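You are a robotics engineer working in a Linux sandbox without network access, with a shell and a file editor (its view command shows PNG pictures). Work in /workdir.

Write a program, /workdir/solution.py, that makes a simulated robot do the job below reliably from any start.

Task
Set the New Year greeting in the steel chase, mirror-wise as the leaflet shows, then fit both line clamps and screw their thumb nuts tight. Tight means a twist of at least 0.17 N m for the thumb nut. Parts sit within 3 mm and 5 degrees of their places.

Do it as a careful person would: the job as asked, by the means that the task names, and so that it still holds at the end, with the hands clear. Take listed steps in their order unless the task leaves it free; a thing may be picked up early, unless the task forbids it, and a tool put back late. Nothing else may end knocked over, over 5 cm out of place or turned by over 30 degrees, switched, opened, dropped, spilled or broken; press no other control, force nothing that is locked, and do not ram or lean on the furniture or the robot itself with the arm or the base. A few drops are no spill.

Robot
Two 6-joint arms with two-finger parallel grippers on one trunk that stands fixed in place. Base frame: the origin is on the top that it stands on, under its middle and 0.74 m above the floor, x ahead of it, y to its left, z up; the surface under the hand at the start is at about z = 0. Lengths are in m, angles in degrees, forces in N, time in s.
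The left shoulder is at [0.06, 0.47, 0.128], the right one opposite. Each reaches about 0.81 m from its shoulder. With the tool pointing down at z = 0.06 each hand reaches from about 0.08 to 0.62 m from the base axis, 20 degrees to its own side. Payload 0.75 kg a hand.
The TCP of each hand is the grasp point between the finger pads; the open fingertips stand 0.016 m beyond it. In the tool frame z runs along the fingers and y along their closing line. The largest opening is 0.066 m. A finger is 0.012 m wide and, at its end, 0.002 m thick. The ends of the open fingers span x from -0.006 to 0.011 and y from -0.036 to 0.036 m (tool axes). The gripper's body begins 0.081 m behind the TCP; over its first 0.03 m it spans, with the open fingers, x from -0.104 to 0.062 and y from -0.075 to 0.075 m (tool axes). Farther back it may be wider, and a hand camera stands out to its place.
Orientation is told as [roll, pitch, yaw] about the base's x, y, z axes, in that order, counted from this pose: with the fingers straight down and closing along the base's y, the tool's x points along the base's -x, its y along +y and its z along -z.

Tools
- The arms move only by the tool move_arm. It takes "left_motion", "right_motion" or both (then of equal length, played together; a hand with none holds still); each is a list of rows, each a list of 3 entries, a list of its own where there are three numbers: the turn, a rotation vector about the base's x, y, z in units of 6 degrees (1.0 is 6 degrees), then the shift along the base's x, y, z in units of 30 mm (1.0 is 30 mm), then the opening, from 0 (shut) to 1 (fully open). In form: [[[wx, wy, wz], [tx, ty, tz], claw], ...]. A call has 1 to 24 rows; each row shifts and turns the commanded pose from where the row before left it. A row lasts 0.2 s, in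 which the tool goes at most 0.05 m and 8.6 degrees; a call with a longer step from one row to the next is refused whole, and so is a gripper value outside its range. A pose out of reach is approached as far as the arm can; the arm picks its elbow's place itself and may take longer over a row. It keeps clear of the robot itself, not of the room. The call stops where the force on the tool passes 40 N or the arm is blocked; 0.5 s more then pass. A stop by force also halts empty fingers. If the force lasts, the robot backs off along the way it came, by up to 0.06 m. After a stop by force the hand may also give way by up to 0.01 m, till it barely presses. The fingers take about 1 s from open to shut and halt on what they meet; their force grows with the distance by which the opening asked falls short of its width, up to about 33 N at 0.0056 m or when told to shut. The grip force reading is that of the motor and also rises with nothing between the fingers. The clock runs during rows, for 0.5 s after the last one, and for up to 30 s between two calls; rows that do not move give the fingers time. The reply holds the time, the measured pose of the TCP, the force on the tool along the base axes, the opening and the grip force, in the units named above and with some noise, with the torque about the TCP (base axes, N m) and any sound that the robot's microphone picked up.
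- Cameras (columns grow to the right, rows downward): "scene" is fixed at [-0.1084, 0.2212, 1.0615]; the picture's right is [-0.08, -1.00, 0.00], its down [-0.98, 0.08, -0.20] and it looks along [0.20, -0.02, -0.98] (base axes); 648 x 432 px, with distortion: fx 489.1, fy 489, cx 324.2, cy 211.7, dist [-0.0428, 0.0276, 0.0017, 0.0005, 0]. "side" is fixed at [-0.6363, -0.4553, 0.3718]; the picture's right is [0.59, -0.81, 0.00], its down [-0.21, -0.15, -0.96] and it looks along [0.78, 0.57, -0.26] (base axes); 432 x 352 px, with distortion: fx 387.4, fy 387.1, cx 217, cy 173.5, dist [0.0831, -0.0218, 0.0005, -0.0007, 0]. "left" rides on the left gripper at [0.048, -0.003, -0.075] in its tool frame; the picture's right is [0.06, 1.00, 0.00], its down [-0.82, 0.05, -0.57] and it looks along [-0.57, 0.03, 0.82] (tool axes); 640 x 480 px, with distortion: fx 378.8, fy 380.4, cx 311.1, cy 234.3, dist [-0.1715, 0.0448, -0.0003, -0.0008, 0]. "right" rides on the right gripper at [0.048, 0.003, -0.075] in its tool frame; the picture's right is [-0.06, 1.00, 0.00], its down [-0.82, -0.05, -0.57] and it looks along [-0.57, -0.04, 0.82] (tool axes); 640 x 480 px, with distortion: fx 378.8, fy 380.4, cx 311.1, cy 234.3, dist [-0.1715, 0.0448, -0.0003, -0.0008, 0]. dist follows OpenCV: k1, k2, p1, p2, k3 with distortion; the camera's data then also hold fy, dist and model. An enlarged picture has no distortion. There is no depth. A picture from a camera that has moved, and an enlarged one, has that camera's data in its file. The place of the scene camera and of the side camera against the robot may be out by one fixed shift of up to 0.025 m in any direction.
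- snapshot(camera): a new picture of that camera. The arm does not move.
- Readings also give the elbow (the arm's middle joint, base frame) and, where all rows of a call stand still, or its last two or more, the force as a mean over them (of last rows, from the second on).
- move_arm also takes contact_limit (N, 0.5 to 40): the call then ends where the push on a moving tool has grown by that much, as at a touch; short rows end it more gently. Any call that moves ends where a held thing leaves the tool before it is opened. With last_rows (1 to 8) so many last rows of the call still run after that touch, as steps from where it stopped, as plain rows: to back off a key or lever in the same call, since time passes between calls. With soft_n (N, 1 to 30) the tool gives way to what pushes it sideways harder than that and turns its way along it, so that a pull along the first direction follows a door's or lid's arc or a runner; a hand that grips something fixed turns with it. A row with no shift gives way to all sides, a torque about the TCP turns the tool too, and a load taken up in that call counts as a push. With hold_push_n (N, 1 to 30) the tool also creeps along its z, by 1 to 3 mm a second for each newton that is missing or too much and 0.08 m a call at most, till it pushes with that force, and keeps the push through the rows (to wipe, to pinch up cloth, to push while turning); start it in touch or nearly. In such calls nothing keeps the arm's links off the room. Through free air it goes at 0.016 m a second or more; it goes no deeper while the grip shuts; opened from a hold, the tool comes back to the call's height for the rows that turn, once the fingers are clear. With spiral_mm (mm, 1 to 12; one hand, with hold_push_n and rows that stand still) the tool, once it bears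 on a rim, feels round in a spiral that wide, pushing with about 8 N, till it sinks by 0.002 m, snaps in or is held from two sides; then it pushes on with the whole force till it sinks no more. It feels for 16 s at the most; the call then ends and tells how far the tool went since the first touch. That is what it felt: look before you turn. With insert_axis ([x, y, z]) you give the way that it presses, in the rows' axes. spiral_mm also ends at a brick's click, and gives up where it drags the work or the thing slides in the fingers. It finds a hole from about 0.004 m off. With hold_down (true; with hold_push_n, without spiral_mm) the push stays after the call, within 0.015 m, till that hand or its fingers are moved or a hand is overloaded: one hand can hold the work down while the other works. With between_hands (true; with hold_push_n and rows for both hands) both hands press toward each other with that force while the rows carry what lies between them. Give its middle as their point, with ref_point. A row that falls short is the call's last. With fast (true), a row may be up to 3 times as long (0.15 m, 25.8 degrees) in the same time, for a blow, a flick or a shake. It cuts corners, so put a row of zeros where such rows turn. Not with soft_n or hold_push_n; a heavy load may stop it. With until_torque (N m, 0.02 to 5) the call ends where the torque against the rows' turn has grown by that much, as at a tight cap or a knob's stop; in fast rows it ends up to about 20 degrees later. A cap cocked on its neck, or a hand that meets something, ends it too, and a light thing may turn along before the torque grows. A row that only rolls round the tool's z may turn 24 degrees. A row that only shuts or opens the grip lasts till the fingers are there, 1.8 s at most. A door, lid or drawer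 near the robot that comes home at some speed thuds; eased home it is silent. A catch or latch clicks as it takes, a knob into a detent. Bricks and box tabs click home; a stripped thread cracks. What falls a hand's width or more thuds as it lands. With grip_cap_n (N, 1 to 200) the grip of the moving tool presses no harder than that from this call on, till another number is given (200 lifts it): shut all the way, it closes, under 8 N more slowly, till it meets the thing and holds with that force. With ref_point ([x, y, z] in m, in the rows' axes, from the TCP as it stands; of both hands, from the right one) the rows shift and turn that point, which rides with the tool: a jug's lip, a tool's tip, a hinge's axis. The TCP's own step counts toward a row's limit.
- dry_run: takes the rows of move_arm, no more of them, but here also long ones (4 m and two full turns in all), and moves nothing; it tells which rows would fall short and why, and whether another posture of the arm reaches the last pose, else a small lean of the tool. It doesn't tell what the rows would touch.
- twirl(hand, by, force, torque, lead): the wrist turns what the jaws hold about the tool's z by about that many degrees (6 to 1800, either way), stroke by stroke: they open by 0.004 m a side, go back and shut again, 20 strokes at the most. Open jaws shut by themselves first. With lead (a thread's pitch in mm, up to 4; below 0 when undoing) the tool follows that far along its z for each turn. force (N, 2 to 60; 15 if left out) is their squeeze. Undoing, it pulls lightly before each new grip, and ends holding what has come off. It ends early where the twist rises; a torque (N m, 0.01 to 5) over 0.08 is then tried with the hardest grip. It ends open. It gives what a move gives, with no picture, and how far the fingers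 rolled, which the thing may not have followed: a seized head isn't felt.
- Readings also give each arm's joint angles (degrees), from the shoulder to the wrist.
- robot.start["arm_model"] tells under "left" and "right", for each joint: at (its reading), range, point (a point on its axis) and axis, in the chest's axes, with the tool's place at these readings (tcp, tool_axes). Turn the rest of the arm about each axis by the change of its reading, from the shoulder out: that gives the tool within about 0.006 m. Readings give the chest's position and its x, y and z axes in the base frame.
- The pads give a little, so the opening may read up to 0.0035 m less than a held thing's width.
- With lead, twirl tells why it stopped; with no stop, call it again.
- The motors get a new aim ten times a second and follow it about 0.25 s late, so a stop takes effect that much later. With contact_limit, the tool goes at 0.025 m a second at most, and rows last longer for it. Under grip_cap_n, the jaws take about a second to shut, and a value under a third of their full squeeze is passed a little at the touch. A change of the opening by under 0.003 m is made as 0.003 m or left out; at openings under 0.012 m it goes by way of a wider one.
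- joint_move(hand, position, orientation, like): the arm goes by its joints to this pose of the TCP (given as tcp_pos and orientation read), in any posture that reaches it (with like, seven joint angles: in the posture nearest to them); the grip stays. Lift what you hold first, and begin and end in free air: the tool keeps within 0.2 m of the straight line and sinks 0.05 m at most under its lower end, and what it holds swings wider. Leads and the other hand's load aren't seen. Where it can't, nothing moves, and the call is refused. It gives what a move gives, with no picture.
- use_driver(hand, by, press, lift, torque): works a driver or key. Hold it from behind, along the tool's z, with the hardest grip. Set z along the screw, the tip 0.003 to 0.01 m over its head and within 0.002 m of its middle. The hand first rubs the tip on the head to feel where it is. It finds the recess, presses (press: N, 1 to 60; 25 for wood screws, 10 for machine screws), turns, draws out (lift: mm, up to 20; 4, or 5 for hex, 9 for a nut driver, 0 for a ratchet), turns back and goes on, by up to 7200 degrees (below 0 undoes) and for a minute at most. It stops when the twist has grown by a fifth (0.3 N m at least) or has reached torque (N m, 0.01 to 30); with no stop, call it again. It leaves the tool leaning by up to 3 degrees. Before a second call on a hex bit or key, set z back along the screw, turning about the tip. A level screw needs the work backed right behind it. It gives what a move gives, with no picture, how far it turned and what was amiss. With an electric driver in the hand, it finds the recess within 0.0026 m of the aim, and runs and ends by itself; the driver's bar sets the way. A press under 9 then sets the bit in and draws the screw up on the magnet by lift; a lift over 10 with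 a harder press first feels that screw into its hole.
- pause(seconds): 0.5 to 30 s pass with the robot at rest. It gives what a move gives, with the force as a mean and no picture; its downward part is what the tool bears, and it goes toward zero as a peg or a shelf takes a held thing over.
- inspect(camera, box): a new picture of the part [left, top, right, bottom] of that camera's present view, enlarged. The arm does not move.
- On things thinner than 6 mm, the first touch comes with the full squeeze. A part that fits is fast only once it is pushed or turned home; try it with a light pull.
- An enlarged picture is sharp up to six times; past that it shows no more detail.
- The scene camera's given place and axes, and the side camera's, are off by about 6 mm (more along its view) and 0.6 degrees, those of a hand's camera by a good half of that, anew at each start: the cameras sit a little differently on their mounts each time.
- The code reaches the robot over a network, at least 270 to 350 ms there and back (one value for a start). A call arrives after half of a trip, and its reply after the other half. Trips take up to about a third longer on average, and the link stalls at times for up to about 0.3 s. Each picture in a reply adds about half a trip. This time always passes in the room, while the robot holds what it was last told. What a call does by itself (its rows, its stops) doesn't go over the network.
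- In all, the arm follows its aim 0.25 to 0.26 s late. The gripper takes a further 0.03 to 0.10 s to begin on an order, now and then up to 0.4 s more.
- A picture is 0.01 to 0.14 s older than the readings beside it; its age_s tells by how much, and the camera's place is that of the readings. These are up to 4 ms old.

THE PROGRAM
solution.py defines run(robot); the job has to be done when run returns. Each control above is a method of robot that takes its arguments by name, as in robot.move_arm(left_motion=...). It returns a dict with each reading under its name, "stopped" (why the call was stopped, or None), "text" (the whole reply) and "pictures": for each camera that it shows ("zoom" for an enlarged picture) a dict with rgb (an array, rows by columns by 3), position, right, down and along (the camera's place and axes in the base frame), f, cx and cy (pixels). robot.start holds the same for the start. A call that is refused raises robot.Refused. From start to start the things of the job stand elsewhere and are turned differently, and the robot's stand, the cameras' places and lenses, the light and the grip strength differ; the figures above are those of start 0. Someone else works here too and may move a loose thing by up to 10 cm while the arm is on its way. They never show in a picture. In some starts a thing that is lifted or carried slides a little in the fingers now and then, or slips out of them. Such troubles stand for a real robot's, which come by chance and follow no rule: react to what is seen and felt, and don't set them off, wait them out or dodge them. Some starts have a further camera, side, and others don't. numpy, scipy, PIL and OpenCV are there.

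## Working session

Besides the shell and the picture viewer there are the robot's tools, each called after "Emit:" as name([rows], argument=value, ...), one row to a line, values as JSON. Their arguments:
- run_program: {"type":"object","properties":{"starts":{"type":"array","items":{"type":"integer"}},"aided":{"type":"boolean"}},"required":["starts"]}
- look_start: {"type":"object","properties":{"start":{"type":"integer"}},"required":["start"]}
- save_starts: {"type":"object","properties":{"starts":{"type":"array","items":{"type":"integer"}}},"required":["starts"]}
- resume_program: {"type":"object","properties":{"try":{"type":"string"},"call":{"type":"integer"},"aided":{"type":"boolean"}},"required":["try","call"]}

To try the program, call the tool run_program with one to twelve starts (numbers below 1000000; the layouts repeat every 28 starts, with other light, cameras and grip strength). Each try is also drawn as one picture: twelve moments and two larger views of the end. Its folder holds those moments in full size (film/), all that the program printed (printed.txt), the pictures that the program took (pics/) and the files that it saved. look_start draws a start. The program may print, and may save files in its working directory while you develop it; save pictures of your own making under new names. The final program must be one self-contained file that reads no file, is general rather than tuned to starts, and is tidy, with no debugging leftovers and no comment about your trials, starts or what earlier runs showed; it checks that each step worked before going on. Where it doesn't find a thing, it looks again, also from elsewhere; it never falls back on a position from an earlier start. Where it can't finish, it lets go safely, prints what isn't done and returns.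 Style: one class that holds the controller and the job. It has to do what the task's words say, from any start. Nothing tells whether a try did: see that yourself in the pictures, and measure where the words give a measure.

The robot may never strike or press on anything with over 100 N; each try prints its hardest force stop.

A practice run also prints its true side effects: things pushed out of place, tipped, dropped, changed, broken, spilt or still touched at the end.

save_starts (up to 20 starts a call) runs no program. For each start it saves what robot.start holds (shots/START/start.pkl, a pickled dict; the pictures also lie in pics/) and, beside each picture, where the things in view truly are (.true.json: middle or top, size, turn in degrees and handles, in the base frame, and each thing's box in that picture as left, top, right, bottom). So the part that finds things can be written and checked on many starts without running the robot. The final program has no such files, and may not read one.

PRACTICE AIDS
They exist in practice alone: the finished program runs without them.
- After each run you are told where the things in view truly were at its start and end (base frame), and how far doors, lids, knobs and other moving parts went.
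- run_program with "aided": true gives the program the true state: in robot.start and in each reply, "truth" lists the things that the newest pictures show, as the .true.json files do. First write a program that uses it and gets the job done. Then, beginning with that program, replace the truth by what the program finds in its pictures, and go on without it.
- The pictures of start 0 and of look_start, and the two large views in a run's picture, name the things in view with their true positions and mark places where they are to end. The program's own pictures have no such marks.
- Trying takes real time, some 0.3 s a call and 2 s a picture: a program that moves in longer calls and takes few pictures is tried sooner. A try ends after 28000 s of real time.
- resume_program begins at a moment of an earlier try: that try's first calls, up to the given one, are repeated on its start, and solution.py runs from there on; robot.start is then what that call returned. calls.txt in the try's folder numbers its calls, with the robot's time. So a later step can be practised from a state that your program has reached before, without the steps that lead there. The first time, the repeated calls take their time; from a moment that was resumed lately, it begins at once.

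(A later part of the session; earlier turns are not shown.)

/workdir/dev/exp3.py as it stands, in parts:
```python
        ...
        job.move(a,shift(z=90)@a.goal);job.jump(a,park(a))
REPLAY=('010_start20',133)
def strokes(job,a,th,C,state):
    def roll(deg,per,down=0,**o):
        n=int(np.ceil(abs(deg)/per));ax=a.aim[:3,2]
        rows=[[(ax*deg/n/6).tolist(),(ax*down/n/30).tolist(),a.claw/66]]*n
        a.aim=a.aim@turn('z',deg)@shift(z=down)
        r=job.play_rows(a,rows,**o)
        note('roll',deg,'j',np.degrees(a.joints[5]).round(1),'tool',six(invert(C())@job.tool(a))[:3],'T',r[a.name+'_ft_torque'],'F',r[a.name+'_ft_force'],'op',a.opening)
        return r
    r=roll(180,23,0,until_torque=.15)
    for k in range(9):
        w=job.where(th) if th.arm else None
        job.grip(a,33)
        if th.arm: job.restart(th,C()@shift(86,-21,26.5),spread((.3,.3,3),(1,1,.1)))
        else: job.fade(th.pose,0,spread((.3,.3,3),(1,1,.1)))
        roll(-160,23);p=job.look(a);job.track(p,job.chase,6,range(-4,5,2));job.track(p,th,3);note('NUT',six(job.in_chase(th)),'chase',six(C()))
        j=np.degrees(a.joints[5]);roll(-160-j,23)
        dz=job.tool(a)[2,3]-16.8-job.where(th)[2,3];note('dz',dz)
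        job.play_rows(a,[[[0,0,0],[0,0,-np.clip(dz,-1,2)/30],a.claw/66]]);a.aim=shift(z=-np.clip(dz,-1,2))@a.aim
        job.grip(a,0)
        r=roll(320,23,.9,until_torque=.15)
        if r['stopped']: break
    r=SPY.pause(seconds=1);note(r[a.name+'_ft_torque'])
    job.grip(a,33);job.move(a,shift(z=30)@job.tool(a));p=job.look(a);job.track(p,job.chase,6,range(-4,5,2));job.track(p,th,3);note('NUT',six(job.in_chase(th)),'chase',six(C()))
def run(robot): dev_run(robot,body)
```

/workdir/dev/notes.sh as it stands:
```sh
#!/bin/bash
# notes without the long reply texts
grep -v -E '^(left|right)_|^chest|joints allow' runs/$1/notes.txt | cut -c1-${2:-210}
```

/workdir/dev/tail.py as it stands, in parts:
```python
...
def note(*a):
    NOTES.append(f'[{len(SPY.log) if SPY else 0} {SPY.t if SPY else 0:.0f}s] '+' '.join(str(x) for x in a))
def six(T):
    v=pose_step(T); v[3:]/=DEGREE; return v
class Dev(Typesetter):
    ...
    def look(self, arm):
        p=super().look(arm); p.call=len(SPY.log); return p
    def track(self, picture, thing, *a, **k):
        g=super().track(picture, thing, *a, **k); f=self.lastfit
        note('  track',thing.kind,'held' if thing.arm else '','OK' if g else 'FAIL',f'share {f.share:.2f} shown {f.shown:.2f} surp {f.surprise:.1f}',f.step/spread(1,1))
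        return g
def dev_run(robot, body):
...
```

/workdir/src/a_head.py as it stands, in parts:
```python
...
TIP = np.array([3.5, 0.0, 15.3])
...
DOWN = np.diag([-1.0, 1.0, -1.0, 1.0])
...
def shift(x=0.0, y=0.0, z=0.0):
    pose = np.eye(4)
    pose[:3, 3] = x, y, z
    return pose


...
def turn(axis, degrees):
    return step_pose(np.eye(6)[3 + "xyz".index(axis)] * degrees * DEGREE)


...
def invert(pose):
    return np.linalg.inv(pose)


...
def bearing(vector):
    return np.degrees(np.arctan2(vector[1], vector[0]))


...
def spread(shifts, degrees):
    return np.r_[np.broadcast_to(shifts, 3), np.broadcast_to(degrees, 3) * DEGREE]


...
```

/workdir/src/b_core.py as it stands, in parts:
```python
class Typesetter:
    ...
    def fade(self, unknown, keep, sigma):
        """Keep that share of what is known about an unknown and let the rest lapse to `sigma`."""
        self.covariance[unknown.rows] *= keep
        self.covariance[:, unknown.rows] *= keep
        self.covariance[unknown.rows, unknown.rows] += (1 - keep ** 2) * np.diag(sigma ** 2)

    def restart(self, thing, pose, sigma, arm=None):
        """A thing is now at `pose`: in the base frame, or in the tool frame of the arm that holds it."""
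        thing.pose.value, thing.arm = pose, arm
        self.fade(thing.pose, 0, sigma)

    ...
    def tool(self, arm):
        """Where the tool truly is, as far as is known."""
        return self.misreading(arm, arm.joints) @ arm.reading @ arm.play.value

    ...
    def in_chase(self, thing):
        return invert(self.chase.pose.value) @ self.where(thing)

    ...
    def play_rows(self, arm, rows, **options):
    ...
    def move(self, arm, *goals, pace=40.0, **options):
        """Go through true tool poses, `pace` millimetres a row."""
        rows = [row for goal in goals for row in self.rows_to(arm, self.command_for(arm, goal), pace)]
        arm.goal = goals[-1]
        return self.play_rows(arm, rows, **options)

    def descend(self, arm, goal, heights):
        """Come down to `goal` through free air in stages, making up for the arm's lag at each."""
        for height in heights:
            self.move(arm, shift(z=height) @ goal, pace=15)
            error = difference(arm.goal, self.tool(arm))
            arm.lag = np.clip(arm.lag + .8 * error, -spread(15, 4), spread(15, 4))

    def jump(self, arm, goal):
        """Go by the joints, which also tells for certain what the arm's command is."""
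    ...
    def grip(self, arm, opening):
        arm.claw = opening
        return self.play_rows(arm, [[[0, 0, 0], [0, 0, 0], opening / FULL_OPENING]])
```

```bash
cd /workdir && bash dev/notes.sh 010_start20 | head -150
```

```text
[5 6s] fingers True [ 47.76  -1.13 -74.71]
[5 6s]   track chase  OK share 0.99 shown 0.82 surp 2.0 [ 3.72 -4.96  3.74 -2.18 -1.65  5.39]
[8 10s]   track chase  OK share 0.98 shown 0.50 surp 2.2 [ 0.02 -0.9  -0.84 -0.03  0.17 -0.03]
[11 14s]   track chase  OK share 0.96 shown 0.62 surp 2.0 [-0.33 -0.26  0.92 -0.26  0.04  0.03]
[11 14s] chase [271.41  56.27   0.01  -0.01   0.   -87.7 ]
[20 24s] {0: [np.float64(56.51117027668857), np.float64(147.91698382019152)], 180: [np.float64(122.35839329101384), np.float64(31.532934552845862)]}
[23 30s]   track clamp  OK share 0.86 shown 0.85 surp 0.6 [-1.82  0.22  0.28 -0.01 -0.07 -0.07]
[26 33s] at grip [ -2.5   0.   20.3 180.   -0.    0. ] [  -2.73   -0.43   18.44 -179.93    0.26    0.01]
[27 33s]   track clamp  OK share 0.85 shown 0.84 surp 2.0 [-0.44 -0.15 -0.81  0.05 -0.11 -0.01]
[28 35s] gripped 17.3 31.5
[31 42s]   track clamp held OK share 0.80 shown 0.49 surp 0.9 [-0.31  0.01  0.04 -0.17 -1.54 -0.12]
[31 42s]   track chase  OK share 0.95 shown 0.38 surp 1.2 [-0.61 -0.97  0.1  -0.04  0.13 -0.01]
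[31 42s] offset [ -3.39  -0.01  19.1  179.92  -0.08  -2.5 ]
[33 44s] above pose [ -72.95   19.87   32.01    0.14   -0.02 -179.94] err [-0.01 -0.09  0.06] [ 0.72 -1.12  0.01] F [ 1.08 -0.35  3.2 ] op 17.3 31.2
[34 44s]   track clamp held OK share 0.76 shown 0.49 surp 0.3 [ 0.04 -0.02  0.06 -0.12 -0.09 -0.  ]
[34 44s]   track chase  OK share 0.86 shown 0.37 surp 1.2 [ 0.16 -0.16 -0.15  0.02 -0.02 -0.03]
[34 44s] above seen pose [ -73.15   20.03   32.23   -0.03    0.13 -179.91] err [-0.04 -0.09  0.13] [ 0.54 -1.27  0.16] F [ 1.08 -0.35  3.2 ] op 17.3 31.2
[35 46s] above pose [ -73.29   20.16   31.03   -0.19    0.13 -179.91] err [0.08 0.12 0.09] [ 0.45 -0.87 -0.46] F [ 0.57 -0.53  3.2 ] op 17.3 31.2
[36 47s] on stud pose [ -70.95   21.8    28.53    0.9     0.16 -179.95] err [ 0.1  -0.58  0.05] [2.56 0.76 6.49] F [ 0.36 -0.92 16.2 ] op 17.3 30.9
[37 47s]   track clamp held FAIL share 0.57 shown 0.49 surp 0.7 [-0.08 -0.01 -0.09 -0.05  0.04  0.05]
[37 47s]   track chase  OK share 0.84 shown 0.38 surp 3.3 [-0.08  0.09 -0.5   0.01  0.06  0.  ]
[37 47s] seen pose [ -70.89   21.72   28.95    0.99    0.15 -179.95] err [ 0.09 -0.63  0.13] [2.36 0.49 6.9 ] F [ 0.35 -0.92 16.2 ] op 17.3 30.9
[38 58s] STOP move_arm stopped in row 3 (left hand): it sank and bears again, or is held from two sides; the commanded pose is now the measured one
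[38 58s] time_s: 58.0
the left tool went since the first touch: [0.0, 0.0028, -0.0126]
stopped in row 3 (left hand): it sank and bears again, or is held from two sides; the commanded pose is now the measured one
[38 58s] spiral pose [-73.88  21.61  16.77  -1.18   0.73 179.82] err [-0.46 -0.75 -0.08] [-0.66  0.58 -5.29] F [-0.56 -1.17  0.1 ] op 17.3 31.0
[39 59s] down pose [ -73.82   21.71   16.73    1.03   -0.41 -179.96] err [-0.26 -0.66  0.04] [-0.33  0.8   6.18] F [-5.74 -4.62  7.3 ] op 17.3 31.6
[40 59s]   track clamp held FAIL share 0.49 shown 0.49 surp 0.6 [-0.1  -0.   -0.12 -0.02  0.08  0.04]
[40 59s]   track chase  OK share 0.77 shown 0.39 surp 1.8 [-0.18 -0.14  0.32 -0.03 -0.03 -0.02]
[40 59s] seen pose [ -73.64   21.82   16.46    0.99   -0.37 -179.95] err [-0.24 -0.63  0.09] [-0.01  1.03  5.93] F [-5.74 -4.62  7.3 ] op 17.3 31.6
[45 65s]   track chase  OK share 0.93 shown 0.45 surp 2.0 [ 0.1   0.66 -0.44  0.06  0.07  0.01]
[45 65s]   track clamp  OK share 0.94 shown 0.85 surp 3.1 [-0.09 -0.13  7.47 -0.37 -0.69  0.42]
[45 65s] PLACED clamp [ -73.87   20.78   15.45   -1.07    0.56 -179.35] chase [269.89  55.75   0.01  -0.02   0.02 -87.38]
[49 70s]   track nut  OK share 0.92 shown 1.00 surp 0.5 [-0.91 -0.17  0.3   0.   -0.01 -0.02]
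[52 74s] at grip [ -0.    0.   16.8   0.  180.    0. ] [   0.22   -0.34   16.39    0.41 -179.97    0.19]
[53 74s]   track nut  OK share 0.98 shown 1.00 surp 1.4 [ 0.52  0.22 -0.26 -0.04  0.1   0.06]
[54 76s] gripped 23.8 30.5
[57 80s]   track nut held OK share 0.88 shown 0.87 surp 0.7 [-0.26  0.05 -0.78 -0.11 -0.15  0.  ]
[57 80s]   track chase  OK share 0.94 shown 0.40 surp 0.5 [-0.15 -0.24  0.17 -0.02 -0.03 -0.04]
[57 80s] offset [ -0.96   0.05  16.63  -0.32 179.75   0.19]
[59 82s] above pose [-86.82  20.89  31.16  -0.14   0.05  -0.21] err [-0.14  0.05 -0.21] [-0.8  -0.07 -0.84] F [ 1.49 -0.17  3.6 ] op 23.8 31.0
[60 82s]   track nut held OK share 1.00 shown 0.87 surp 0.4 [ 0.16 -0.   -0.22 -0.01 -0.23  0.01]
[60 82s]   track chase  OK share 0.81 shown 0.41 surp 1.0 [ 0.12  0.1  -0.08 -0.02  0.04  0.03]
[60 82s] above seen pose [-86.79  20.81  30.97  -0.13  -0.22  -0.23] err [-0.12  0.01 -0.25] [-0.94 -0.14 -0.82] F [ 1.49 -0.17  3.6 ] op 23.8 31.0
[61 84s] above pose [-86.99  20.85  30.68  -0.13  -0.22  -0.23] err [-0.13 -0.22 -0.23] [-1.06 -0.1  -0.82] F [0.76 1.36 4.2 ] op 23.8 31.1
[62 85s] on stud pose [-85.45  20.31  26.61   0.15  -0.02  -0.25] err [ 0.15 -0.02 -0.25] [ 0.54 -0.73  1.61] F [0.06 1.2  5.3 ] op 23.8 30.8
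[63 85s]   track nut held OK share 0.99 shown 0.87 surp 0.3 [ 0.1   0.   -0.13  0.   -0.16  0.  ]
[63 85s]   track chase  OK share 0.74 shown 0.43 surp 3.3 [-0.27 -0.21 -0.35 -0.01  0.07 -0.04]
[63 85s] seen pose [-85.12  20.45  26.73   0.17  -0.25  -0.21] err [ 0.17 -0.08 -0.18] [ 0.66 -0.62  1.87] F [0.06 1.2  5.3 ] op 23.8 30.8
[64 151s] time_s: 151.2
fingers rolled: 439.0
strokes: 8
[64 151s] twirl pose [ -86.53   19.62   29.31   -1.74    0.4  -119.34] err [  -1.57    0.49 -119.32] [ 1.2  -0.24  4.43] F [ 1.77 -0.58 -1.3 ] op 58.1 0.0
[66 218s] time_s: 217.5
fingers rolled: 480.0
strokes: 8
[66 218s] twirl pose [ -86.3    19.75   28.53   -1.46    0.6  -116.66] err [  -1.29    0.7  -116.64] [ 1.36 -0.16  3.66] F [-1.76 -1.22 -0.9 ] op 38.1 0.1
[68 282s] time_s: 281.8
fingers rolled: 730.0
strokes: 5
[68 282s] twirl pose [ -86.79   19.32   27.53   -1.54    0.58 -124.47] err [  -1.36    0.67 -124.45] [ 1.   -0.66  2.65] F [3.16 1.25 0.7 ] op 65.9 0.1
[76 292s] fingers True [ 44.06   1.47 -69.33]
[76 292s]   track chase  OK share 0.96 shown 0.76 surp 2.1 [-1.08  1.12 -1.83  2.14 -0.65  4.41]
[79 296s]   track chase  OK share 0.97 shown 0.69 surp 0.8 [-0.23  0.18  0.19 -0.04  0.13 -0.04]
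[82 300s]   track chase  OK share 0.97 shown 0.39 surp 1.0 [ 0.36 -0.3  -0.23 -0.   -0.11 -0.04]
[82 300s] chase [270.    55.88   0.01  -0.02   0.01 -87.25]
[91 310s] {0: [np.float64(154.9475827140299), np.float64(153.87727361579832)], 180: [np.float64(24.542984812779142), np.float64(25.725257935151845)]}
[94 313s]   track clamp  OK share 0.93 shown 0.85 surp 1.1 [-2.26 -0.88  0.7   0.01 -0.09 -0.05]
[97 317s] at grip [ -2.5   0.   20.3 180.   -0.    0. ] [ -2.54   0.04  19.06 179.9   -0.32  -0.3 ]
[98 317s]   track clamp  OK share 0.95 shown 0.84 surp 0.7 [ 0.07 -0.03 -0.05  0.02 -0.08 -0.09]
[99 318s] gripped 17.3 31.5
[102 322s]   track clamp held OK share 0.86 shown 0.50 surp 0.5 [ 0.56  0.03 -0.19  0.13  0.25 -0.06]
[102 322s]   track chase  OK share 0.97 shown 0.48 surp 1.1 [ 0.04 -0.56  0.41  0.1   0.06  0.03]
[102 322s] offset [  -2.25   -0.03   17.91 -179.89    0.11   -0.17]
[104 324s] above pose [ 73.65 -20.81  31.93   0.03  -0.21  -0.03] err [ 0.03 -0.21 -0.03] [-0.12  0.18 -0.06] F [-1.83  1.48  4.2 ] op 17.3 31.1
[105 324s]   track clamp held OK share 0.88 shown 0.50 surp 0.2 [-0.    0.   -0.01  0.03 -0.01  0.  ]
[105 324s]   track chase  OK share 0.97 shown 0.48 surp 1.4 [-0.03  0.04 -0.2   0.03  0.02 -0.06]
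[105 324s] above seen pose [ 73.69 -20.76  32.16   0.04  -0.24   0.03] err [ 0.02 -0.23  0.01] [-0.05  0.17  0.16] F [-1.84  1.48  4.2 ] op 17.3 31.1
[106 326s] above pose [ 73.62 -22.01  30.    -0.17   0.06   0.41] err [-0.17  0.06  0.41] [-0.07 -0.93 -1.5 ] F [-3.22  1.85  4.6 ] op 17.3 30.7
[107 327s] on stud pose [ 74.   -21.27  23.39   0.05   0.05   0.07] err [0.05 0.05 0.07] [ 0.32 -0.28  1.38] F [-2.45  1.11  3.4 ] op 17.3 31.1
[108 327s]   track clamp held OK share 0.78 shown 0.50 surp 0.4 [ 0.01  0.01  0.02  0.04 -0.06 -0.01]
[108 327s]   track chase  OK share 0.97 shown 0.48 surp 2.0 [ 0.22 -0.18  0.01  0.09  0.05  0.04]
[108 327s] seen pose [ 73.75 -21.1   23.5    0.    -0.06   0.02] err [-0.04  0.    0.01] [ 0.08 -0.14  1.47] F [-2.45  1.11  3.4 ] op 17.3 31.1
[109 329s] down pose [ 73.81 -20.84  12.8    0.02  -0.07  -0.14] err [ 0.02 -0.07 -0.14] [0.09 0.15 2.3 ] F [-0.45  1.22  5.6 ] op 17.3 30.3
[110 329s]   track clamp held OK share 0.83 shown 0.50 surp 0.2 [ 0.    0.    0.01  0.03 -0.   -0.  ]
[110 329s]   track chase  OK share 0.93 shown 0.49 surp 1.0 [-0.01  0.09  0.08  0.05  0.04  0.02]
[110 329s] seen pose [ 73.81 -20.94  12.81   0.01  -0.12  -0.16] err [-0.02 -0.11 -0.15] [0.1  0.06 2.3 ] F [-0.45  1.22  5.6 ] op 17.3 30.3
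[115 335s]   track chase  OK share 0.97 shown 0.67 surp 1.7 [-0.4   0.02  0.11  0.04  0.02 -0.1 ]
[115 335s]   track clamp  OK share 0.95 shown 0.85 surp 1.2 [ 0.62 -0.1   0.24  0.31 -1.09  0.11]
[115 335s] PLACED clamp [ 74.33 -20.95   8.23   0.31  -1.08   0.16] chase [269.64  55.71  -0.02  -0.01   0.01 -87.47]
[119 339s]   track nut  OK share 0.88 shown 1.00 surp 1.1 [ 2.82  2.9   0.28  0.01 -0.01  0.01]
[122 343s] at grip [ -0.    0.   16.8   0.  180.    0. ] [ -0.71  -0.54  16.15   0.08 179.61   0.34]
[123 343s]   track nut  OK share 0.99 shown 1.00 surp 2.5 [-0.8   0.27 -0.33 -0.04 -0.13  0.02]
[124 345s] gripped 24.0 31.3
[127 349s]   track nut held FAIL share 0.03 shown 0.86 surp 1.5 [-1.95 -0.09 -0.77  0.06 -0.26  0.  ]
[127 349s]   track chase  OK share 0.96 shown 0.56 surp 1.1 [ 0.1  -0.13  0.49  0.05 -0.03 -0.04]
[127 349s] offset [  0.09   0.    16.57   0.26 179.52  -0.05]
[129 351s] above pose [ 86.17 -20.7   31.99  -0.06   0.01 179.96] err [-0.01 -0.04 -0.04] [ 0.16  0.3  -0.01] F [-1.76  0.98  4.1 ] op 24.0 30.6
[130 351s]   track nut held FAIL share 0.46 shown 0.87 surp 0.5 [-0.15  0.01  0.48  0.13 -0.28  0.01]
[130 351s]   track chase  OK share 0.96 shown 0.56 surp 1.0 [-0.04 -0.   -0.19  0.01  0.02  0.01]
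[130 351s] above seen pose [ 86.2  -20.71  32.21  -0.08   0.03 179.94] err [-0.02 -0.05 -0.06] [0.2  0.28 0.2 ] F [-1.76  0.98  4.1 ] op 24.0 30.6
[131 353s] above pose [ 86.2  -20.72  32.11  -0.08   0.03 179.94] err [-0.02 -0.05 -0.06] [0.18 0.29 0.61] F [-2.13  1.59  4.  ] op 24.0 30.5
[132 354s] on stud pose [  85.66  -21.61   26.1    -0.1     0.46 -179.8 ] err [0.3  0.06 0.2 ] [-0.32 -0.69  1.1 ] F [-3.35  1.25  5.  ] op 24.0 30.8
[133 354s]   track nut held OK share 0.83 shown 0.87 surp 0.5 [ 0.06 -0.09  0.45  0.07 -0.27 -0.  ]
[133 354s]   track chase  OK share 0.96 shown 0.58 surp 1.3 [-0.01  0.03  0.05  0.03  0.02 -0.06]
[133 354s] seen pose [  85.62  -21.44   26.54   -0.49    0.31 -179.75] err [0.27 0.04 0.25] [-0.29 -0.63  1.09] F [-3.35  1.25  5.  ] op 24.0 30.8
[134 396s] STOP twirl the arm has no room for the strokes
[134 396s] time_s: 395.8
fingers rolled: 271.0
strokes: 6
stopped: the arm has no room for the strokes
[134 396s] twirl pose [ 85.69 -21.98  29.67  -0.28  -1.54   1.83] err [   1.97   -0.55 -178.16] [-0.26 -0.79  4.22] F [-3.4   2.45  1.1 ] op 24.0 13.3
[139 403s] left offsets [ 0.89  0.23  0.19 -2.94 -0.12 -3.23] seat [ 47.83  -1.02 -74.67]
[139 403s] right offsets [-1.08 -0.21  0.13  2.22  0.5   3.57] seat [ 44.07   1.11 -69.33]
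```

```bash
cd /workdir && bash dev/notes.sh 011_start20 | tail -62; cat runs/011_start20/printed.txt | head -30
```

```text
[143 375s] roll -160 j 0.2 tool [ 84.74 -23.13  34.93] T [0.12, -0.12, 0.01] F [1.1, 5.5, 0.8] op 33.5
[144 375s]   track chase  OK share 0.92 shown 0.29 surp 2.6 [ 0.24  0.06  0.19 -0.03  0.06 -0.4 ]
[144 375s]   track nut  OK share 0.93 shown 0.97 surp 0.5 [ 0.04  0.11 -1.   -0.13 -0.09  0.  ]
[144 375s] NUT [ 85.66 -20.98  24.14  -0.06  -0.27   0.05] chase [269.69  55.15   0.01  -0.02  -0.02 -87.55]
[145 378s] roll -160.2 j -159.4 tool [ 87.75 -23.61  38.  ] T [0.25, -0.03, 0.0] F [-2.3, -8.3, -0.1] op 33.5
[145 378s] dz -2.939640086011206
[148 385s] roll 320 j 159.8 tool [ 88.21 -22.39  37.16] T [0.32, 0.21, 0.08] F [-2.7, -11.8, 0.2] op 23.8
[150 388s] roll -160 j -0.1 tool [ 85.31 -23.28  34.91] T [0.27, -0.16, 0.07] F [2.1, 3.4, 0.8] op 32.7
[151 388s]   track chase  OK share 0.92 shown 0.28 surp 3.0 [ 0.35  0.08  0.35 -0.01  0.09 -0.45]
[151 388s]   track nut  OK share 0.81 shown 0.97 surp 0.3 [ 0.03 -0.04 -0.94  0.01  0.09 -0.  ]
[151 388s] NUT [ 85.69 -21.    23.2   -0.05  -0.18   0.07] chase [269.72  55.15   0.01  -0.02  -0.02 -87.57]
[152 391s] roll -159.9 j -159.0 tool [ 87.72 -24.02  37.75] T [0.16, 0.01, 0.0] F [-3.3, -9.8, -0.4] op 32.7
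[152 391s] dz -2.250906957180611
[155 398s] roll 320 j 160.0 tool [ 88.9  -22.34  36.52] T [0.28, 0.23, 0.08] F [-4.1, -12.0, -0.8] op 23.5
[157 401s] roll -160 j -0.4 tool [ 85.14 -22.34  34.96] T [0.26, -0.14, 0.04] F [0.5, 2.0, -0.5] op 33.5
[158 401s]   track chase  OK share 0.92 shown 0.28 surp 1.6 [-0.36  0.29  0.67  0.06  0.21 -0.03]
[158 401s]   track nut  OK share 0.80 shown 1.00 surp 0.3 [ 0.04 -0.01 -0.82  0.03 -0.11 -0.  ]
[158 401s] NUT [ 85.72 -21.01  22.38  -0.03  -0.29   0.06] chase [269.71  55.16   0.01  -0.02  -0.02 -87.56]
[159 404s] roll -159.6 j -159.1 tool [ 86.94 -23.33  37.42] T [0.14, 0.0, 0.0] F [-2.9, -8.1, -0.2] op 33.5
[159 404s] dz -1.7624849919594752
[162 410s] roll 320 j 160.5 tool [ 87.67 -22.4   36.06] T [0.38, 0.14, 0.1] F [-2.0, -9.5, -0.1] op 23.5
[164 413s] roll -160 j 0.6 tool [ 85.47 -21.77  34.63] T [0.3, -0.18, 0.06] F [1.9, 3.1, 0.0] op 33.5
[165 413s]   track chase  OK share 0.92 shown 0.28 surp 2.0 [ 0.35  0.14  0.17  0.03  0.02 -0.29]
[165 413s]   track nut  OK share 0.90 shown 1.00 surp 0.3 [ 0.05 -0.01 -0.78 -0.   -0.05 -0.  ]
[165 413s] NUT [ 85.77 -21.02  21.6   -0.03  -0.34   0.06] chase [269.72  55.18   0.01  -0.02  -0.02 -87.57]
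[166 416s] roll -160.6 j -159.2 tool [ 87.6  -23.49  37.01] T [0.15, -0.05, 0.03] F [-3.8, -9.2, 0.2] op 33.5
[166 416s] dz -1.3907111353337847
[169 423s] roll 320 j 160.6 tool [ 88.   -22.39  35.87] T [0.41, 0.03, 0.03] F [-2.2, -10.7, -0.3] op 24.0
[171 427s] roll -160 j 1.5 tool [ 83.55 -17.83  32.2 ] T [-0.32, 0.03, -0.4] F [8.7, 17.0, 0.0] op 32.9
[172 427s]   track chase  FAIL share 0.02 shown 0.26 surp 2.1 [ 0.02 -1.01 -0.69 -0.05 -0.06  0.08]
[172 427s]   track nut  FAIL share 0.07 shown 0.94 surp 1.8 [-0.43 -0.8  -2.88  0.15 -0.15  0.01]
[172 427s] NUT [ 85.77 -21.02  21.6   -0.03  -0.34   0.06] chase [269.72  55.18   0.01  -0.02  -0.02 -87.57]
[173 430s] roll -161.5 j -160.8 tool [ 88.05 -23.71  37.03] T [0.35, -0.06, -0.01] F [-4.7, -11.8, -0.6] op 32.9
[173 430s] dz -1.372050514780799
[176 436s] roll 320 j 158.6 tool [ 87.31 -23.    36.78] T [0.3, -0.11, 0.04] F [-4.2, -11.8, -0.6] op 0.0
[178 440s] roll -160 j -1.4 tool [ 84.92 -20.59  31.83] T [0.27, -0.13, -0.04] F [4.1, 8.0, 1.3] op 32.7
[179 440s]   track chase  FAIL share 0.04 shown 0.28 surp 0.7 [-0.08  0.18  0.37  0.02  0.05 -0.04]
[179 440s]   track nut  FAIL share 0.09 shown 1.00 surp 1.7 [-0.26 -0.76 -3.48  0.13 -0.01  0.01]
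[179 440s] NUT [ 85.77 -21.02  21.6   -0.03  -0.34   0.06] chase [269.72  55.18   0.01  -0.02  -0.02 -87.57]
[180 442s] roll -158.6 j -159.0 tool [ 87.67 -23.77  36.11] T [0.3, -0.04, -0.02] F [-4.0, -11.4, 0.1] op 32.9
[180 442s] dz -2.2877332338307745
[183 448s] roll 320 j 160.0 tool [ 87.77 -23.43  35.79] T [0.26, -0.15, 0.03] F [-4.3, -12.1, -0.3] op 0.0
[185 452s] roll -160 j 0.1 tool [ 84.97 -20.7   31.35] T [-0.02, 0.01, -0.02] F [5.9, 9.5, 2.0] op 32.7
[186 452s]   track chase  FAIL share 0.02 shown 0.28 surp 0.6 [-0.02  0.26  0.2   0.01  0.03 -0.03]
[186 452s]   track nut  FAIL share 0.07 shown 1.00 surp 1.6 [ 0.17 -0.33 -4.51  0.08  0.02  0.  ]
[186 452s] NUT [ 85.77 -21.02  21.6   -0.03  -0.34   0.06] chase [269.72  55.18   0.01  -0.02  -0.02 -87.57]
[187 455s] roll -160.1 j -159.5 tool [ 87.06 -23.18  35.53] T [-0.25, 0.15, -0.04] F [0.3, 2.0, 2.3] op 32.9
[187 455s] dz -2.873251445660042
[190 461s] roll 320 j 160.3 tool [ 87.76 -23.9   35.6 ] T [0.28, -0.1, 0.04] F [-3.2, -11.2, -1.1] op 0.0
[192 465s] roll -160 j 0.1 tool [ 85.39 -20.64  31.12] T [-0.1, 0.09, -0.04] F [4.3, 9.1, 2.0] op 32.7
[193 465s]   track chase  FAIL share 0.03 shown 0.27 surp 0.9 [-0.01  0.49  0.07  0.02  0.01 -0.01]
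[193 465s]   track nut  FAIL share 0.09 shown 1.00 surp 1.5 [-0.09 -0.54 -3.84  0.12 -0.01  0.01]
[193 465s] NUT [ 85.77 -21.02  21.6   -0.03  -0.34   0.06] chase [269.72  55.18   0.01  -0.02  -0.02 -87.57]
[194 468s] roll -160.1 j -159.4 tool [ 87.55 -23.04  35.45] T [-0.04, 0.05, -0.06] F [-2.6, -6.5, 1.8] op 32.9
[194 468s] dz -2.9521770982524878
[197 474s] roll 320 j 159.9 tool [ 88.   -23.38  35.18] T [0.33, -0.11, 0.02] F [-4.7, -11.4, 0.1] op 0.0
[198 476s] [0.29, -0.08, 0.04]
[201 478s]   track chase  FAIL share 0.03 shown 0.17 surp 0.4 [-0.   -0.21  0.03 -0.02  0.    0.  ]
[201 478s]   track nut  FAIL share 0.14 shown 1.00 surp 4.2 [-0.02 -2.61 -0.89  0.77 -0.03  0.08]
[201 478s] NUT [ 85.77 -21.02  21.6   -0.03  -0.34   0.06] chase [269.72  55.18   0.01  -0.02  -0.02 -87.57]
[201 478s] left offsets [ 0.9   0.27  0.13 -2.94 -0.13 -3.3 ] seat [ 47.82  -1.02 -74.68]
[201 478s] right offsets [-1.06 -0.13  0.02  2.09  0.62  3.4 ] seat [ 44.14   0.96 -69.28]
cpu 3
```

```bash
cd /workdir && python - <<'E'
s=open('dev/exp3.py').read()
i=s.index('def strokes')
s=s[:i]+'''def strokes(job,a,th,C,state):
    def roll(deg,per,down=0,**o):
        n=int(np.ceil(abs(deg)/per));ax=a.aim[:3,2]
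        rows=[[(ax*deg/n/6).tolist(),(ax*down/n/30).tolist(),a.claw/66]]*n
        a.aim=a.aim@turn('z',deg)@shift(z=down)
        r=job.play_rows(a,rows,**o)
        note('roll',deg,'j',np.degrees(a.joints[5]).round(1),'tool',six(invert(C())@job.tool(a))[:3],'T',r[a.name+'_ft_torque'],'F',r[a.name+'_ft_force'],'op',a.opening)
        return r
    stud=lambda z:C()@shift(86,-21,z)
    job.grip(a,36);job.restart(th,stud(26.5),spread((.3,.3,2),(1,1,.1)))
    def regrip(j):
        az=bearing(stud(0)[:3,3]-a.shoulder)
        g=lambda:shift(*stud(max(job.in_chase(th)[2,3]+1.5,22.8)+TIP[2])[:3,3])@turn('z',az+a.side*j)@DOWN
        job.move(a,shift(z=16)@job.tool(a),pace=15)
        job.jump(a,shift(z=22)@g())
        job.descend(a,g(),[14])
        p=job.look(a);job.track(p,job.chase,6,range(-4,5,2));job.track(p,th,3);note('NUT',six(job.in_chase(th)),'chase',six(C()))
        job.descend(a,g(),[6,0]);note('err',six(invert(g())@job.tool(a)),np.degrees(a.joints[5]))
        job.grip(a,0);note('err',six(invert(g())@job.tool(a)))
    for k in range(10):
        regrip(-160)
        z=job.in_chase(th)[2,3]
        fast=min(320,max(0,(z-20.7)*360));r=None
        if fast>10: r=roll(fast,23,fast/360,until_torque=.15)
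        if fast<310 and not r or not r['stopped'] and fast<310: r=roll(320-fast,4,0,until_torque=.12)
        if r['stopped']: break
        job.grip(a,36);job.restart(th,stud(z-.9),spread((.3,.3,.5),(1,1,.1)))
    r=SPY.pause(seconds=1);note(r[a.name+'_ft_torque'])
    job.grip(a,36);job.fade(th.pose,0,spread((.3,.3,1),(1,1,.1)));job.fade(job.chase.pose,0,spread((2,2,.1),(.05,.05,2)))
    regrip(0)
    for k in range(16):
        r=roll(1,1)
        if abs(r[a.name+'_ft_torque'][2])>.4: break
    job.look(a)
    job.grip(a,36);job.move(a,shift(z=30)@job.tool(a));job.fade(job.chase.pose,0,spread((2,2,.1),(.05,.05,2)));p=job.look(a);job.track(p,job.chase,6,range(-4,5,2));job.track(p,th,3);note('NUT',six(job.in_chase(th)),'chase',six(C()))
def run(robot): dev_run(robot,body)
'''
open('dev/exp6.py','w').write(s)
E
cat src/a_head.py src/b_core.py dev/tail.py dev/exp6.py > solution.py; sed -n 128,136p runs/010_start20/calls.txt | cut -c1-150
```

```text
128 350.3 s move_arm
129 351.3 s move_arm
130 351.6 s snapshot
131 352.8 s move_arm
132 354.4 s move_arm
133 354.7 s snapshot
134 395.8 s twirl
135 396.1 s snapshot
136 398.0 s move_arm
```

Emit:
resume_program(try="010_start20", call=133, aided=true)

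```text
start 20: the program ran to its end; ended at 523 s after 96 calls; force stops 0; side effects: none; picture: runs/014_start20/film.png
truly, at the start (base frame, m): steel type chase middle [0.27, 0.054, 0.015], turned -88.0 degrees; blank spacer middle [0.172, -0.105, 0.017], turned -91.0 degrees; letter h type middle [0.324, 0.351, 0.019], turned -94.0 degrees; letter a type middle [0.22, 0.306, 0.019], turned -94.0 degrees; letter p type middle [0.122, -0.104, 0.019], turned -91.0 degrees; letter p type middle [0.174, 0.361, 0.019], turned -94.0 degrees; letter y type middle [0.267, 0.251, 0.019], turned -94.0 degrees; blank spacer middle [0.167, 0.258, 0.017], turned -94.0 degrees; line clamp middle [0.318, 0.276, 0.013], turned -94.0 degrees; star type middle [0.121, -0.156, 0.019], turned -91.0 degrees; figure two type middle [0.171, -0.157, 0.019], turned -91.0 degrees; figure nought type middle [0.07, -0.206, 0.019], turned -91.0 degrees; figure two type middle [0.17, 0.309, 0.019], turned -94.0 degrees; figure seven type middle [0.073, -0.103, 0.019], turned -91.0 degrees; star type middle [0.224, 0.358, 0.019], turned -94.0 degrees; line clamp middle [0.222, -0.134, 0.013], turned -91.0 degrees
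truly, at the end (base frame, m): steel type chase middle [0.27, 0.054, 0.015], turned -88.0 degrees; blank spacer middle [0.172, -0.105, 0.017], turned -91.0 degrees; letter h type middle [0.324, 0.351, 0.019], turned -94.0 degrees; letter a type middle [0.22, 0.306, 0.019], turned -94.0 degrees; letter p type middle [0.122, -0.104, 0.019], turned -91.0 degrees; letter p type middle [0.174, 0.361, 0.019], turned -94.0 degrees; letter y type middle [0.267, 0.251, 0.019], turned -94.0 degrees; blank spacer middle [0.167, 0.258, 0.017], turned -94.0 degrees; line clamp middle [0.288, 0.127, 0.014], turned 92.0 degrees; star type middle [0.121, -0.156, 0.019], turned -91.0 degrees; figure two type middle [0.171, -0.157, 0.019], turned -91.0 degrees; figure nought type middle [0.07, -0.206, 0.019], turned -91.0 degrees; figure two type middle [0.17, 0.309, 0.019], turned -94.0 degrees; figure seven type middle [0.073, -0.103, 0.019], turned -91.0 degrees; star type middle [0.224, 0.358, 0.019], turned -94.0 degrees; line clamp middle [0.252, -0.021, 0.014], turned -88.0 degrees
cpu 3
```

```bash
cd /workdir && bash dev/notes.sh 014_start20 | awk -F'[][ ]' '$2>=133' | grep -v "track" | cut -c1-200
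```

```text
the left tool went since the first touch: [0.0, 0.0028, -0.0126]
stopped in row 3 (left hand): it sank and bears again, or is held from two sides; the commanded pose is now the measured one
fingers rolled: 439.0
fingers rolled: 480.0
fingers rolled: 730.0
[133 354s] seen pose [  85.91  -21.51   26.61   -0.37   -0.08 -179.74] err [-0.03  0.32  0.25] [-0.01 -0.53  1.53] F [-3.35  1.25  5.  ] op 24.0 30.8
[138 363s] NUT [ 85.91 -21.28  25.61   0.17   0.4    0.01] chase [269.79  55.35  -0.01  -0.01   0.   -87.51]
[140 366s] err [-0.95  0.65  2.54 -0.12 -0.28  0.02] -163.7
[141 367s] err [-0.85  0.05  2.75 -0.21 -0.18 -0.07]
[142 372s] roll 320 j 155.5 tool [ 86.42 -21.77  38.55] T [0.06, -0.22, 0.09] F [3.2, 3.6, 1.1] op 23.5
[147 380s] NUT [ 85.92 -21.27  24.75   0.18   0.29   0.  ] chase [269.9   55.31  -0.02  -0.01   0.01 -87.51]
[149 383s] err [ 0.54 -0.04 -2.73  0.01  0.18  0.1 ] -163.4
[150 384s] err [ 0.08 -0.16 -1.91  0.01  0.18  0.11]
[151 388s] roll 320 j 155.6 tool [ 85.52 -21.68  42.59] T [-0.24, -0.1, 0.03] F [-1.9, -1.3, 1.1] op 24.0
[156 396s] NUT [ 85.93 -21.24  23.89   0.21   0.26   0.  ] chase [269.98  55.29  -0.03  -0.01   0.01 -87.51]
[158 399s] err [ 0.31 -0.07 -1.94  0.01  0.16 -0.14] -163.7
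[159 400s] err [ 0.45 -0.09 -1.21 -0.1   0.37 -0.12]
[160 404s] roll 320 j 156.0 tool [ 85.19 -21.31  41.01] T [-0.27, 0.15, -0.03] F [0.5, 2.8, 5.4] op 23.2
[165 413s] NUT [ 85.89 -21.24  23.07   0.17   0.2    0.01] chase [270.05  55.26  -0.04  -0.01   0.   -87.52]
[167 416s] err [ 0.1  -0.89 -0.57  0.4   0.15  0.01] -163.6
[168 417s] err [ 0.25 -0.06  0.26  0.3   0.25  0.03]
[169 421s] roll 320 j 155.5 tool [ 85.84 -21.26  38.55] T [-0.13, -0.15, 0.03] F [0.7, 3.1, 1.8] op 23.5
[174 429s] NUT [ 85.89 -21.21  22.19  -0.01  -0.04  -0.  ] chase [270.09  55.24  -0.04  -0.01   0.   -87.52]
[176 432s] err [ 0.05  0.64 -2.31 -0.03  0.12  0.06] -163.5
[177 433s] err [ 0.02 -0.02 -2.12  0.08  0.12  0.06]
[178 437s] roll 320 j 155.3 tool [ 85.61 -21.51  40.2 ] T [-0.25, -0.08, -0.01] F [-0.3, -1.4, 1.3] op 23.2
[183 445s] NUT [ 85.89 -21.22  21.3    0.08   0.18   0.01] chase [270.15  55.22  -0.04  -0.01   0.   -87.53]
[185 448s] err [ 0.73  0.19 -2.87 -0.02  0.33  0.03] -163.4
[186 449s] err [ 0.68 -0.   -2.58  0.07  0.33 -0.07]
[187 452s] roll 217.5797286100044 j 53.2 tool [ 86.12 -22.63  40.39] T [-0.32, 0.22, -0.02] F [0.0, 0.1, 5.2] op 23.5
[189 460s] roll 102.4202713899956 j 156.0 tool [ 85.09 -21.49  40.01] T [-0.24, 0.0, -0.05] F [-1.7, -2.8, 3.5] op 23.5
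[194 468s] NUT [ 86.   -21.23  20.36   0.42   0.32   0.01] chase [270.2   55.22  -0.03  -0.01   0.   -87.54]
[196 471s] err [ 0.3  -0.14 -0.06 -0.01  0.21 -0.01] -163.4
[197 472s] err [ 0.16 -0.36  0.16  0.1   0.2  -0.01]
[200 492s] STOP move_arm stopped in row 21 (right hand): the torque grew by the amount asked; the commanded pose is now the measured one
[200 492s] roll 320 j 105.5 tool [ 86.31 -21.33  37.71] T [-0.19, 0.04, -0.26] F [-0.9, -1.2, -3.1] op 23.2
[201 494s] [0.01, 0.0, -0.16]
[206 500s] NUT [ 85.62 -20.89  19.59   0.45  -0.13   0.15] chase [270.08  54.81  -0.02  -0.01  -0.   -87.68]
[208 503s] err [-0.27 -0.35 -0.29 -0.07 -0.03 -0.14] -3.7000000000000006
[209 504s] err [-0.25  0.56  0.28 -0.16 -0.03 -0.13]
[210 505s] roll 1 j -3.6 tool [ 85.51 -21.36  37.82] T [-0.32, 0.26, 0.1] F [3.2, 4.5, 11.4] op 23.8
[211 506s] roll 1 j -3.2 tool [ 85.47 -21.37  37.8 ] T [-0.1, -0.02, 0.29] F [-0.7, -1.6, 8.7] op 23.8
[212 507s] roll 1 j -2.3 tool [ 85.47 -21.37  37.8 ] T [-0.02, -0.12, 0.3] F [-0.4, -2.7, 5.8] op 23.8
[213 508s] roll 1 j -1.3 tool [ 85.47 -21.37  37.8 ] T [-0.04, -0.09, 0.34] F [-1.6, -2.6, 5.1] op 23.8
[214 509s] roll 1 j -0.5 tool [ 85.47 -21.37  37.8 ] T [-0.09, -0.06, 0.38] F [-0.7, -1.2, 4.4] op 23.8
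[215 510s] roll 1 j 0.7 tool [ 85.47 -21.38  37.71] T [-0.11, -0.01, 0.31] F [-1.0, -2.0, 3.8] op 24.0
[216 511s] roll 1 j 1.8 tool [ 85.47 -21.38  37.71] T [-0.09, -0.06, 0.32] F [-0.4, -1.4, 3.1] op 24.0
[217 512s] roll 1 j 3.0 tool [ 85.45 -21.48  37.71] T [-0.13, 0.0, 0.3] F [0.8, 0.0, 3.3] op 24.0
[218 513s] roll 1 j 3.9 tool [ 85.46 -21.48  37.71] T [-0.14, 0.05, 0.31] F [0.3, 0.6, 3.4] op 24.0
[219 514s] roll 1 j 5.0 tool [ 85.46 -21.48  37.72] T [-0.02, -0.07, 0.29] F [0.1, 0.1, 3.0] op 24.0
[220 515s] roll 1 j 5.9 tool [ 85.46 -21.48  37.72] T [0.02, -0.02, 0.28] F [-0.2, 0.6, 3.0] op 23.8
[221 516s] roll 1 j 6.9 tool [ 85.46 -21.48  37.72] T [0.02, -0.11, 0.27] F [0.4, -1.3, 2.4] op 23.8
[222 517s] roll 1 j 8.0 tool [ 85.46 -21.48  37.72] T [-0.01, -0.09, 0.26] F [-0.3, -0.8, 2.9] op 23.8
[223 518s] roll 1 j 9.3 tool [ 85.46 -21.49  37.72] T [-0.02, 0.01, 0.21] F [1.2, 0.1, 2.3] op 23.8
[224 519s] roll 1 j 10.1 tool [ 85.57 -21.4   37.72] T [-0.19, 0.04, 0.2] F [1.5, 1.3, 2.7] op 23.8
[225 520s] roll 1 j 11.3 tool [ 85.57 -21.4   37.72] T [0.11, -0.04, 0.21] F [-2.1, -4.9, 3.6] op 23.5
[229 523s] NUT [ 85.56 -20.86  19.15   0.11   0.02   0.16] chase [270.01  54.8   -0.02  -0.01  -0.   -87.69]
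[229 523s] left offsets [ 0.84  0.31  0.07 -2.94 -0.11 -3.33] seat [ 47.8   -1.01 -74.69]
[229 523s] right offsets [-1.14 -0.03 -0.15  2.08  0.79  3.55] seat [ 44.39   1.02 -69.15]
```

```bash
cd /workdir && python - <<'E'
s=open('dev/exp6.py').read()
s=s.replace("REPLAY=('010_start20',133)","REPLAY=('014_start20',197)")
s=s.replace("""        z=job.in_chase(th)[2,3]
""","""        z=job.in_chase(th)[2,3]
        if z<20.6:
            def step(d):
                ax=a.aim[:3,2];a.aim=a.aim@turn('z',d);n=int(np.ceil(abs(d)/4))
                r=job.play_rows(a,[[(ax*d/n/6).tolist(),[0,0,0],0]]*n+[[[0,0,0],[0,0,0],0]]*2)
                note('step',d,'j',np.degrees(a.joints[5]).round(1),'T',r[a.name+'_ft_torque'],'op',a.opening,r[a.name+'_grip_force'],'z',job.tool(a)[2,3].round(2))
            for d in [30]*3+[10]*10+[4]*30: step(d)
            job.look(a)
            for d in [-1]*8+[-4]*12: step(d)
            job.look(a)
            for d in [4]*14: step(d)
            job.grip(a,36);job.move(a,shift(z=16)@job.tool(a));job.look(a)
            return
""")
open('dev/exp7.py','w').write(s)
E
cat src/a_head.py src/b_core.py dev/tail.py dev/exp7.py > solution.py
```

```text
(no output)
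```

Emit:
resume_program(try="014_start20", call=197, aided=true)

```text
start 20: the program ran to its end; ended at 472 s after 0 calls; force stops 0; side effects: wj nut1 is still touched; picture: runs/015_start20/film.png
truly, at the start (base frame, m): steel type chase middle [0.27, 0.054, 0.015], turned -88.0 degrees; blank spacer middle [0.172, -0.105, 0.017], turned -91.0 degrees; letter h type middle [0.324, 0.351, 0.019], turned -94.0 degrees; letter a type middle [0.22, 0.306, 0.019], turned -94.0 degrees; letter p type middle [0.122, -0.104, 0.019], turned -91.0 degrees; letter p type middle [0.174, 0.361, 0.019], turned -94.0 degrees; letter y type middle [0.267, 0.251, 0.019], turned -94.0 degrees; blank spacer middle [0.167, 0.258, 0.017], turned -94.0 degrees; line clamp middle [0.318, 0.276, 0.013], turned -94.0 degrees; star type middle [0.121, -0.156, 0.019], turned -91.0 degrees; figure two type middle [0.171, -0.157, 0.019], turned -91.0 degrees; figure nought type middle [0.07, -0.206, 0.019], turned -91.0 degrees; figure two type middle [0.17, 0.309, 0.019], turned -94.0 degrees; figure seven type middle [0.073, -0.103, 0.019], turned -91.0 degrees; star type middle [0.224, 0.358, 0.019], turned -94.0 degrees; line clamp middle [0.222, -0.134, 0.013], turned -91.0 degrees
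truly, at the end (base frame, m): steel type chase middle [0.27, 0.054, 0.015], turned -88.0 degrees; blank spacer middle [0.172, -0.105, 0.017], turned -91.0 degrees; letter h type middle [0.324, 0.351, 0.019], turned -94.0 degrees; letter a type middle [0.22, 0.306, 0.019], turned -94.0 degrees; letter p type middle [0.122, -0.104, 0.019], turned -91.0 degrees; letter p type middle [0.174, 0.361, 0.019], turned -94.0 degrees; letter y type middle [0.267, 0.251, 0.019], turned -94.0 degrees; blank spacer middle [0.167, 0.258, 0.017], turned -94.0 degrees; line clamp middle [0.288, 0.127, 0.014], turned 92.0 degrees; star type middle [0.121, -0.156, 0.019], turned -91.0 degrees; figure two type middle [0.171, -0.157, 0.019], turned -91.0 degrees; figure nought type middle [0.07, -0.206, 0.019], turned -91.0 degrees; figure two type middle [0.17, 0.309, 0.019], turned -94.0 degrees; figure seven type middle [0.073, -0.103, 0.019], turned -91.0 degrees; star type middle [0.224, 0.358, 0.019], turned -94.0 degrees; line clamp middle [0.252, -0.021, 0.014], turned -88.0 degrees
m.name, position=(aim[:3, 3] / 1000).tolist(),
                       ~~~~~~~~~~~~~~~~~~~~~^^^^^^^^^^^^^^^^^^^^^^^^^^^^^^^^^^^^^^^^^^^^^^^^^^^^^^
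                                             orientation=angles.tolist(), like=like.tolist()))
                                             ^^^^^^^^^^^^^^^^^^^^^^^^^^^^^^^^^^^^^^^^^^^^^^^^
  File "solution.py", line 613, in call
    if n!=name: raise SystemExit(f'replay differs at {len(s.log)+1}: {n} / {name}')
                ^^^^^^^^^^^^^^^^^^^^^^^^^^^^^^^^^^^^^^^^^^^^^^^^^^^^^^^^^^^^^^^^^^^
SystemExit: replay differs at 190: move_arm / joint_move

cpu 3
```

```bash
cd /workdir && ls runs/014_start20/pics | head -40; bash dev/notes.sh 015_start20 | grep -E "NUT|roll" | tail -20 | cut -c1-160; bash dev/notes.sh 014_start20 | grep -E "NUT" | cut -c1-160; python - <<'E'
import pickle
L=pickle.load(open('runs/014_start20/log.pkl','rb'))
print(len(L['files']),L['files'][-3:],sum(l[0]=='snapshot' for l in L['log'][:133]),sum(l[0]=='snapshot' for l in L['log']))
for i in range(184,199): print(i+1,L['log'][i][0],len(L['log'][i][1].get('right_motion',[])))
E
sed -n 1,5p runs/014_start20/calls.txt; tail -3 runs/014_start20/calls.txt
```

```text
156_right.json
156_right.png
161_right.json
161_right.png
171_right.json
171_right.png
181_right.json
181_right.png
190_right.json
190_right.png
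200_right.json
200_right.png
210_right.json
210_right.png
222_right.json
222_right.png
235_right.json
235_right.png
256_right.json
256_right.png
259_right.json
259_right.png
[64 151s] TEXT ['fingers rolled: 439.0', 'strokes: 8']
fingers rolled: 439.0
[66 218s] TEXT ['fingers rolled: 480.0', 'strokes: 8']
fingers rolled: 480.0
[68 282s] TEXT ['fingers rolled: 730.0', 'strokes: 5']
fingers rolled: 730.0
[138 363s] NUT [ 86.69 -21.49  31.57  -0.45  -0.46  -0.07] chase [269.85  56.06  -0.04  -0.01   0.01 -87.43]
[142 372s] roll 320 j 155.5 tool [ 85.85 -22.08  38.55] T [0.06, -0.22, 0.09] F [3.2, 3.6, 1.1] op 23.5
[147 380s] NUT [ 84.81 -19.56  28.7    0.62   0.71   0.31] chase [269.16  55.1    0.16  -0.04  -0.01 -87.74]
[151 388s] roll 320 j 155.6 tool [ 84.8  -20.88  42.86] T [-0.24, -0.1, 0.03] F [-1.9, -1.3, 1.1] op 24.0
[156 396s] NUT [ 85.41 -20.7   25.97   1.     0.68   0.02] chase [269.03  54.81   0.31  -0.05  -0.02 -87.76]
[160 404s] roll 320 j 156.0 tool [ 85.16 -20.99  41.72] T [-0.27, 0.15, -0.03] F [0.5, 2.8, 5.4] op 23.2
[165 413s] NUT [ 85.72 -21.04  24.35   0.41   0.47  -0.01] chase [269.02  54.69   0.36  -0.05  -0.03 -87.75]
[169 421s] roll 320 j 155.5 tool [ 85.95 -21.17  38.91] T [-0.13, -0.15, 0.03] F [0.7, 3.1, 1.8] op 23.5
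[174 429s] NUT [ 85.89 -21.06  23.26   0.13   0.38   0.  ] chase [269.04  54.65   0.36  -0.05  -0.03 -87.75]
[178 437s] roll 320 j 155.3 tool [ 85.37 -21.2   40.75] T [-0.25, -0.08, -0.01] F [-0.3, -1.4, 1.3] op 23.2
[183 445s] NUT [ 85.93 -21.13  22.24  -0.01   0.14   0.02] chase [269.1   54.63   0.37  -0.05  -0.03 -87.78]
[187 452s] roll 320 j 53.2 tool [ 85.75 -22.2   40.75] T [-0.32, 0.22, -0.02] F [0.0, 0.1, 5.2] op 23.5
[138 363s] NUT [ 85.91 -21.28  25.61   0.17   0.4    0.01] chase [269.79  55.35  -0.01  -0.01   0.   -87.51]
[147 380s] NUT [ 85.92 -21.27  24.75   0.18   0.29   0.  ] chase [269.9   55.31  -0.02  -0.01   0.01 -87.51]
[156 396s] NUT [ 85.93 -21.24  23.89   0.21   0.26   0.  ] chase [269.98  55.29  -0.03  -0.01   0.01 -87.51]
[165 413s] NUT [ 85.89 -21.24  23.07   0.17   0.2    0.01] chase [270.05  55.26  -0.04  -0.01   0.   -87.52]
[174 429s] NUT [ 85.89 -21.21  22.19  -0.01  -0.04  -0.  ] chase [270.09  55.24  -0.04  -0.01   0.   -87.52]
[183 445s] NUT [ 85.89 -21.22  21.3    0.08   0.18   0.01] chase [270.15  55.22  -0.04  -0.01   0.   -87.53]
[194 468s] NUT [ 86.   -21.23  20.36   0.42   0.32   0.01] chase [270.2   55.22  -0.03  -0.01   0.   -87.54]
[206 500s] NUT [ 85.62 -20.89  19.59   0.45  -0.13   0.15] chase [270.08  54.81  -0.02  -0.01  -0.   -87.68]
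[229 523s] NUT [ 85.56 -20.86  19.15   0.11   0.02   0.16] chase [270.01  54.8   -0.02  -0.01  -0.   -87.69]
42 ['/workdir/runs/010_start20/pics/148_right.png', '/workdir/runs/010_start20/pics/151_right.png', '/workdir/runs/010_start20/pics/154_right.png'] 42 52
185 move_arm 1
186 move_arm 1
187 move_arm 10
188 move_arm 24
189 move_arm 2
190 move_arm 1
191 move_arm 1
192 joint_move 0
193 move_arm 1
194 snapshot 0
195 move_arm 1
196 move_arm 1
197 move_arm 1
198 move_arm 24
199 move_arm 24
1 1.3 s joint_move
2 2.8 s joint_move
3 5.0 s joint_move
4 6.2 s move_arm
5 6.5 s snapshot
227 521.8 s move_arm
228 522.8 s move_arm
229 523.1 s snapshot
```

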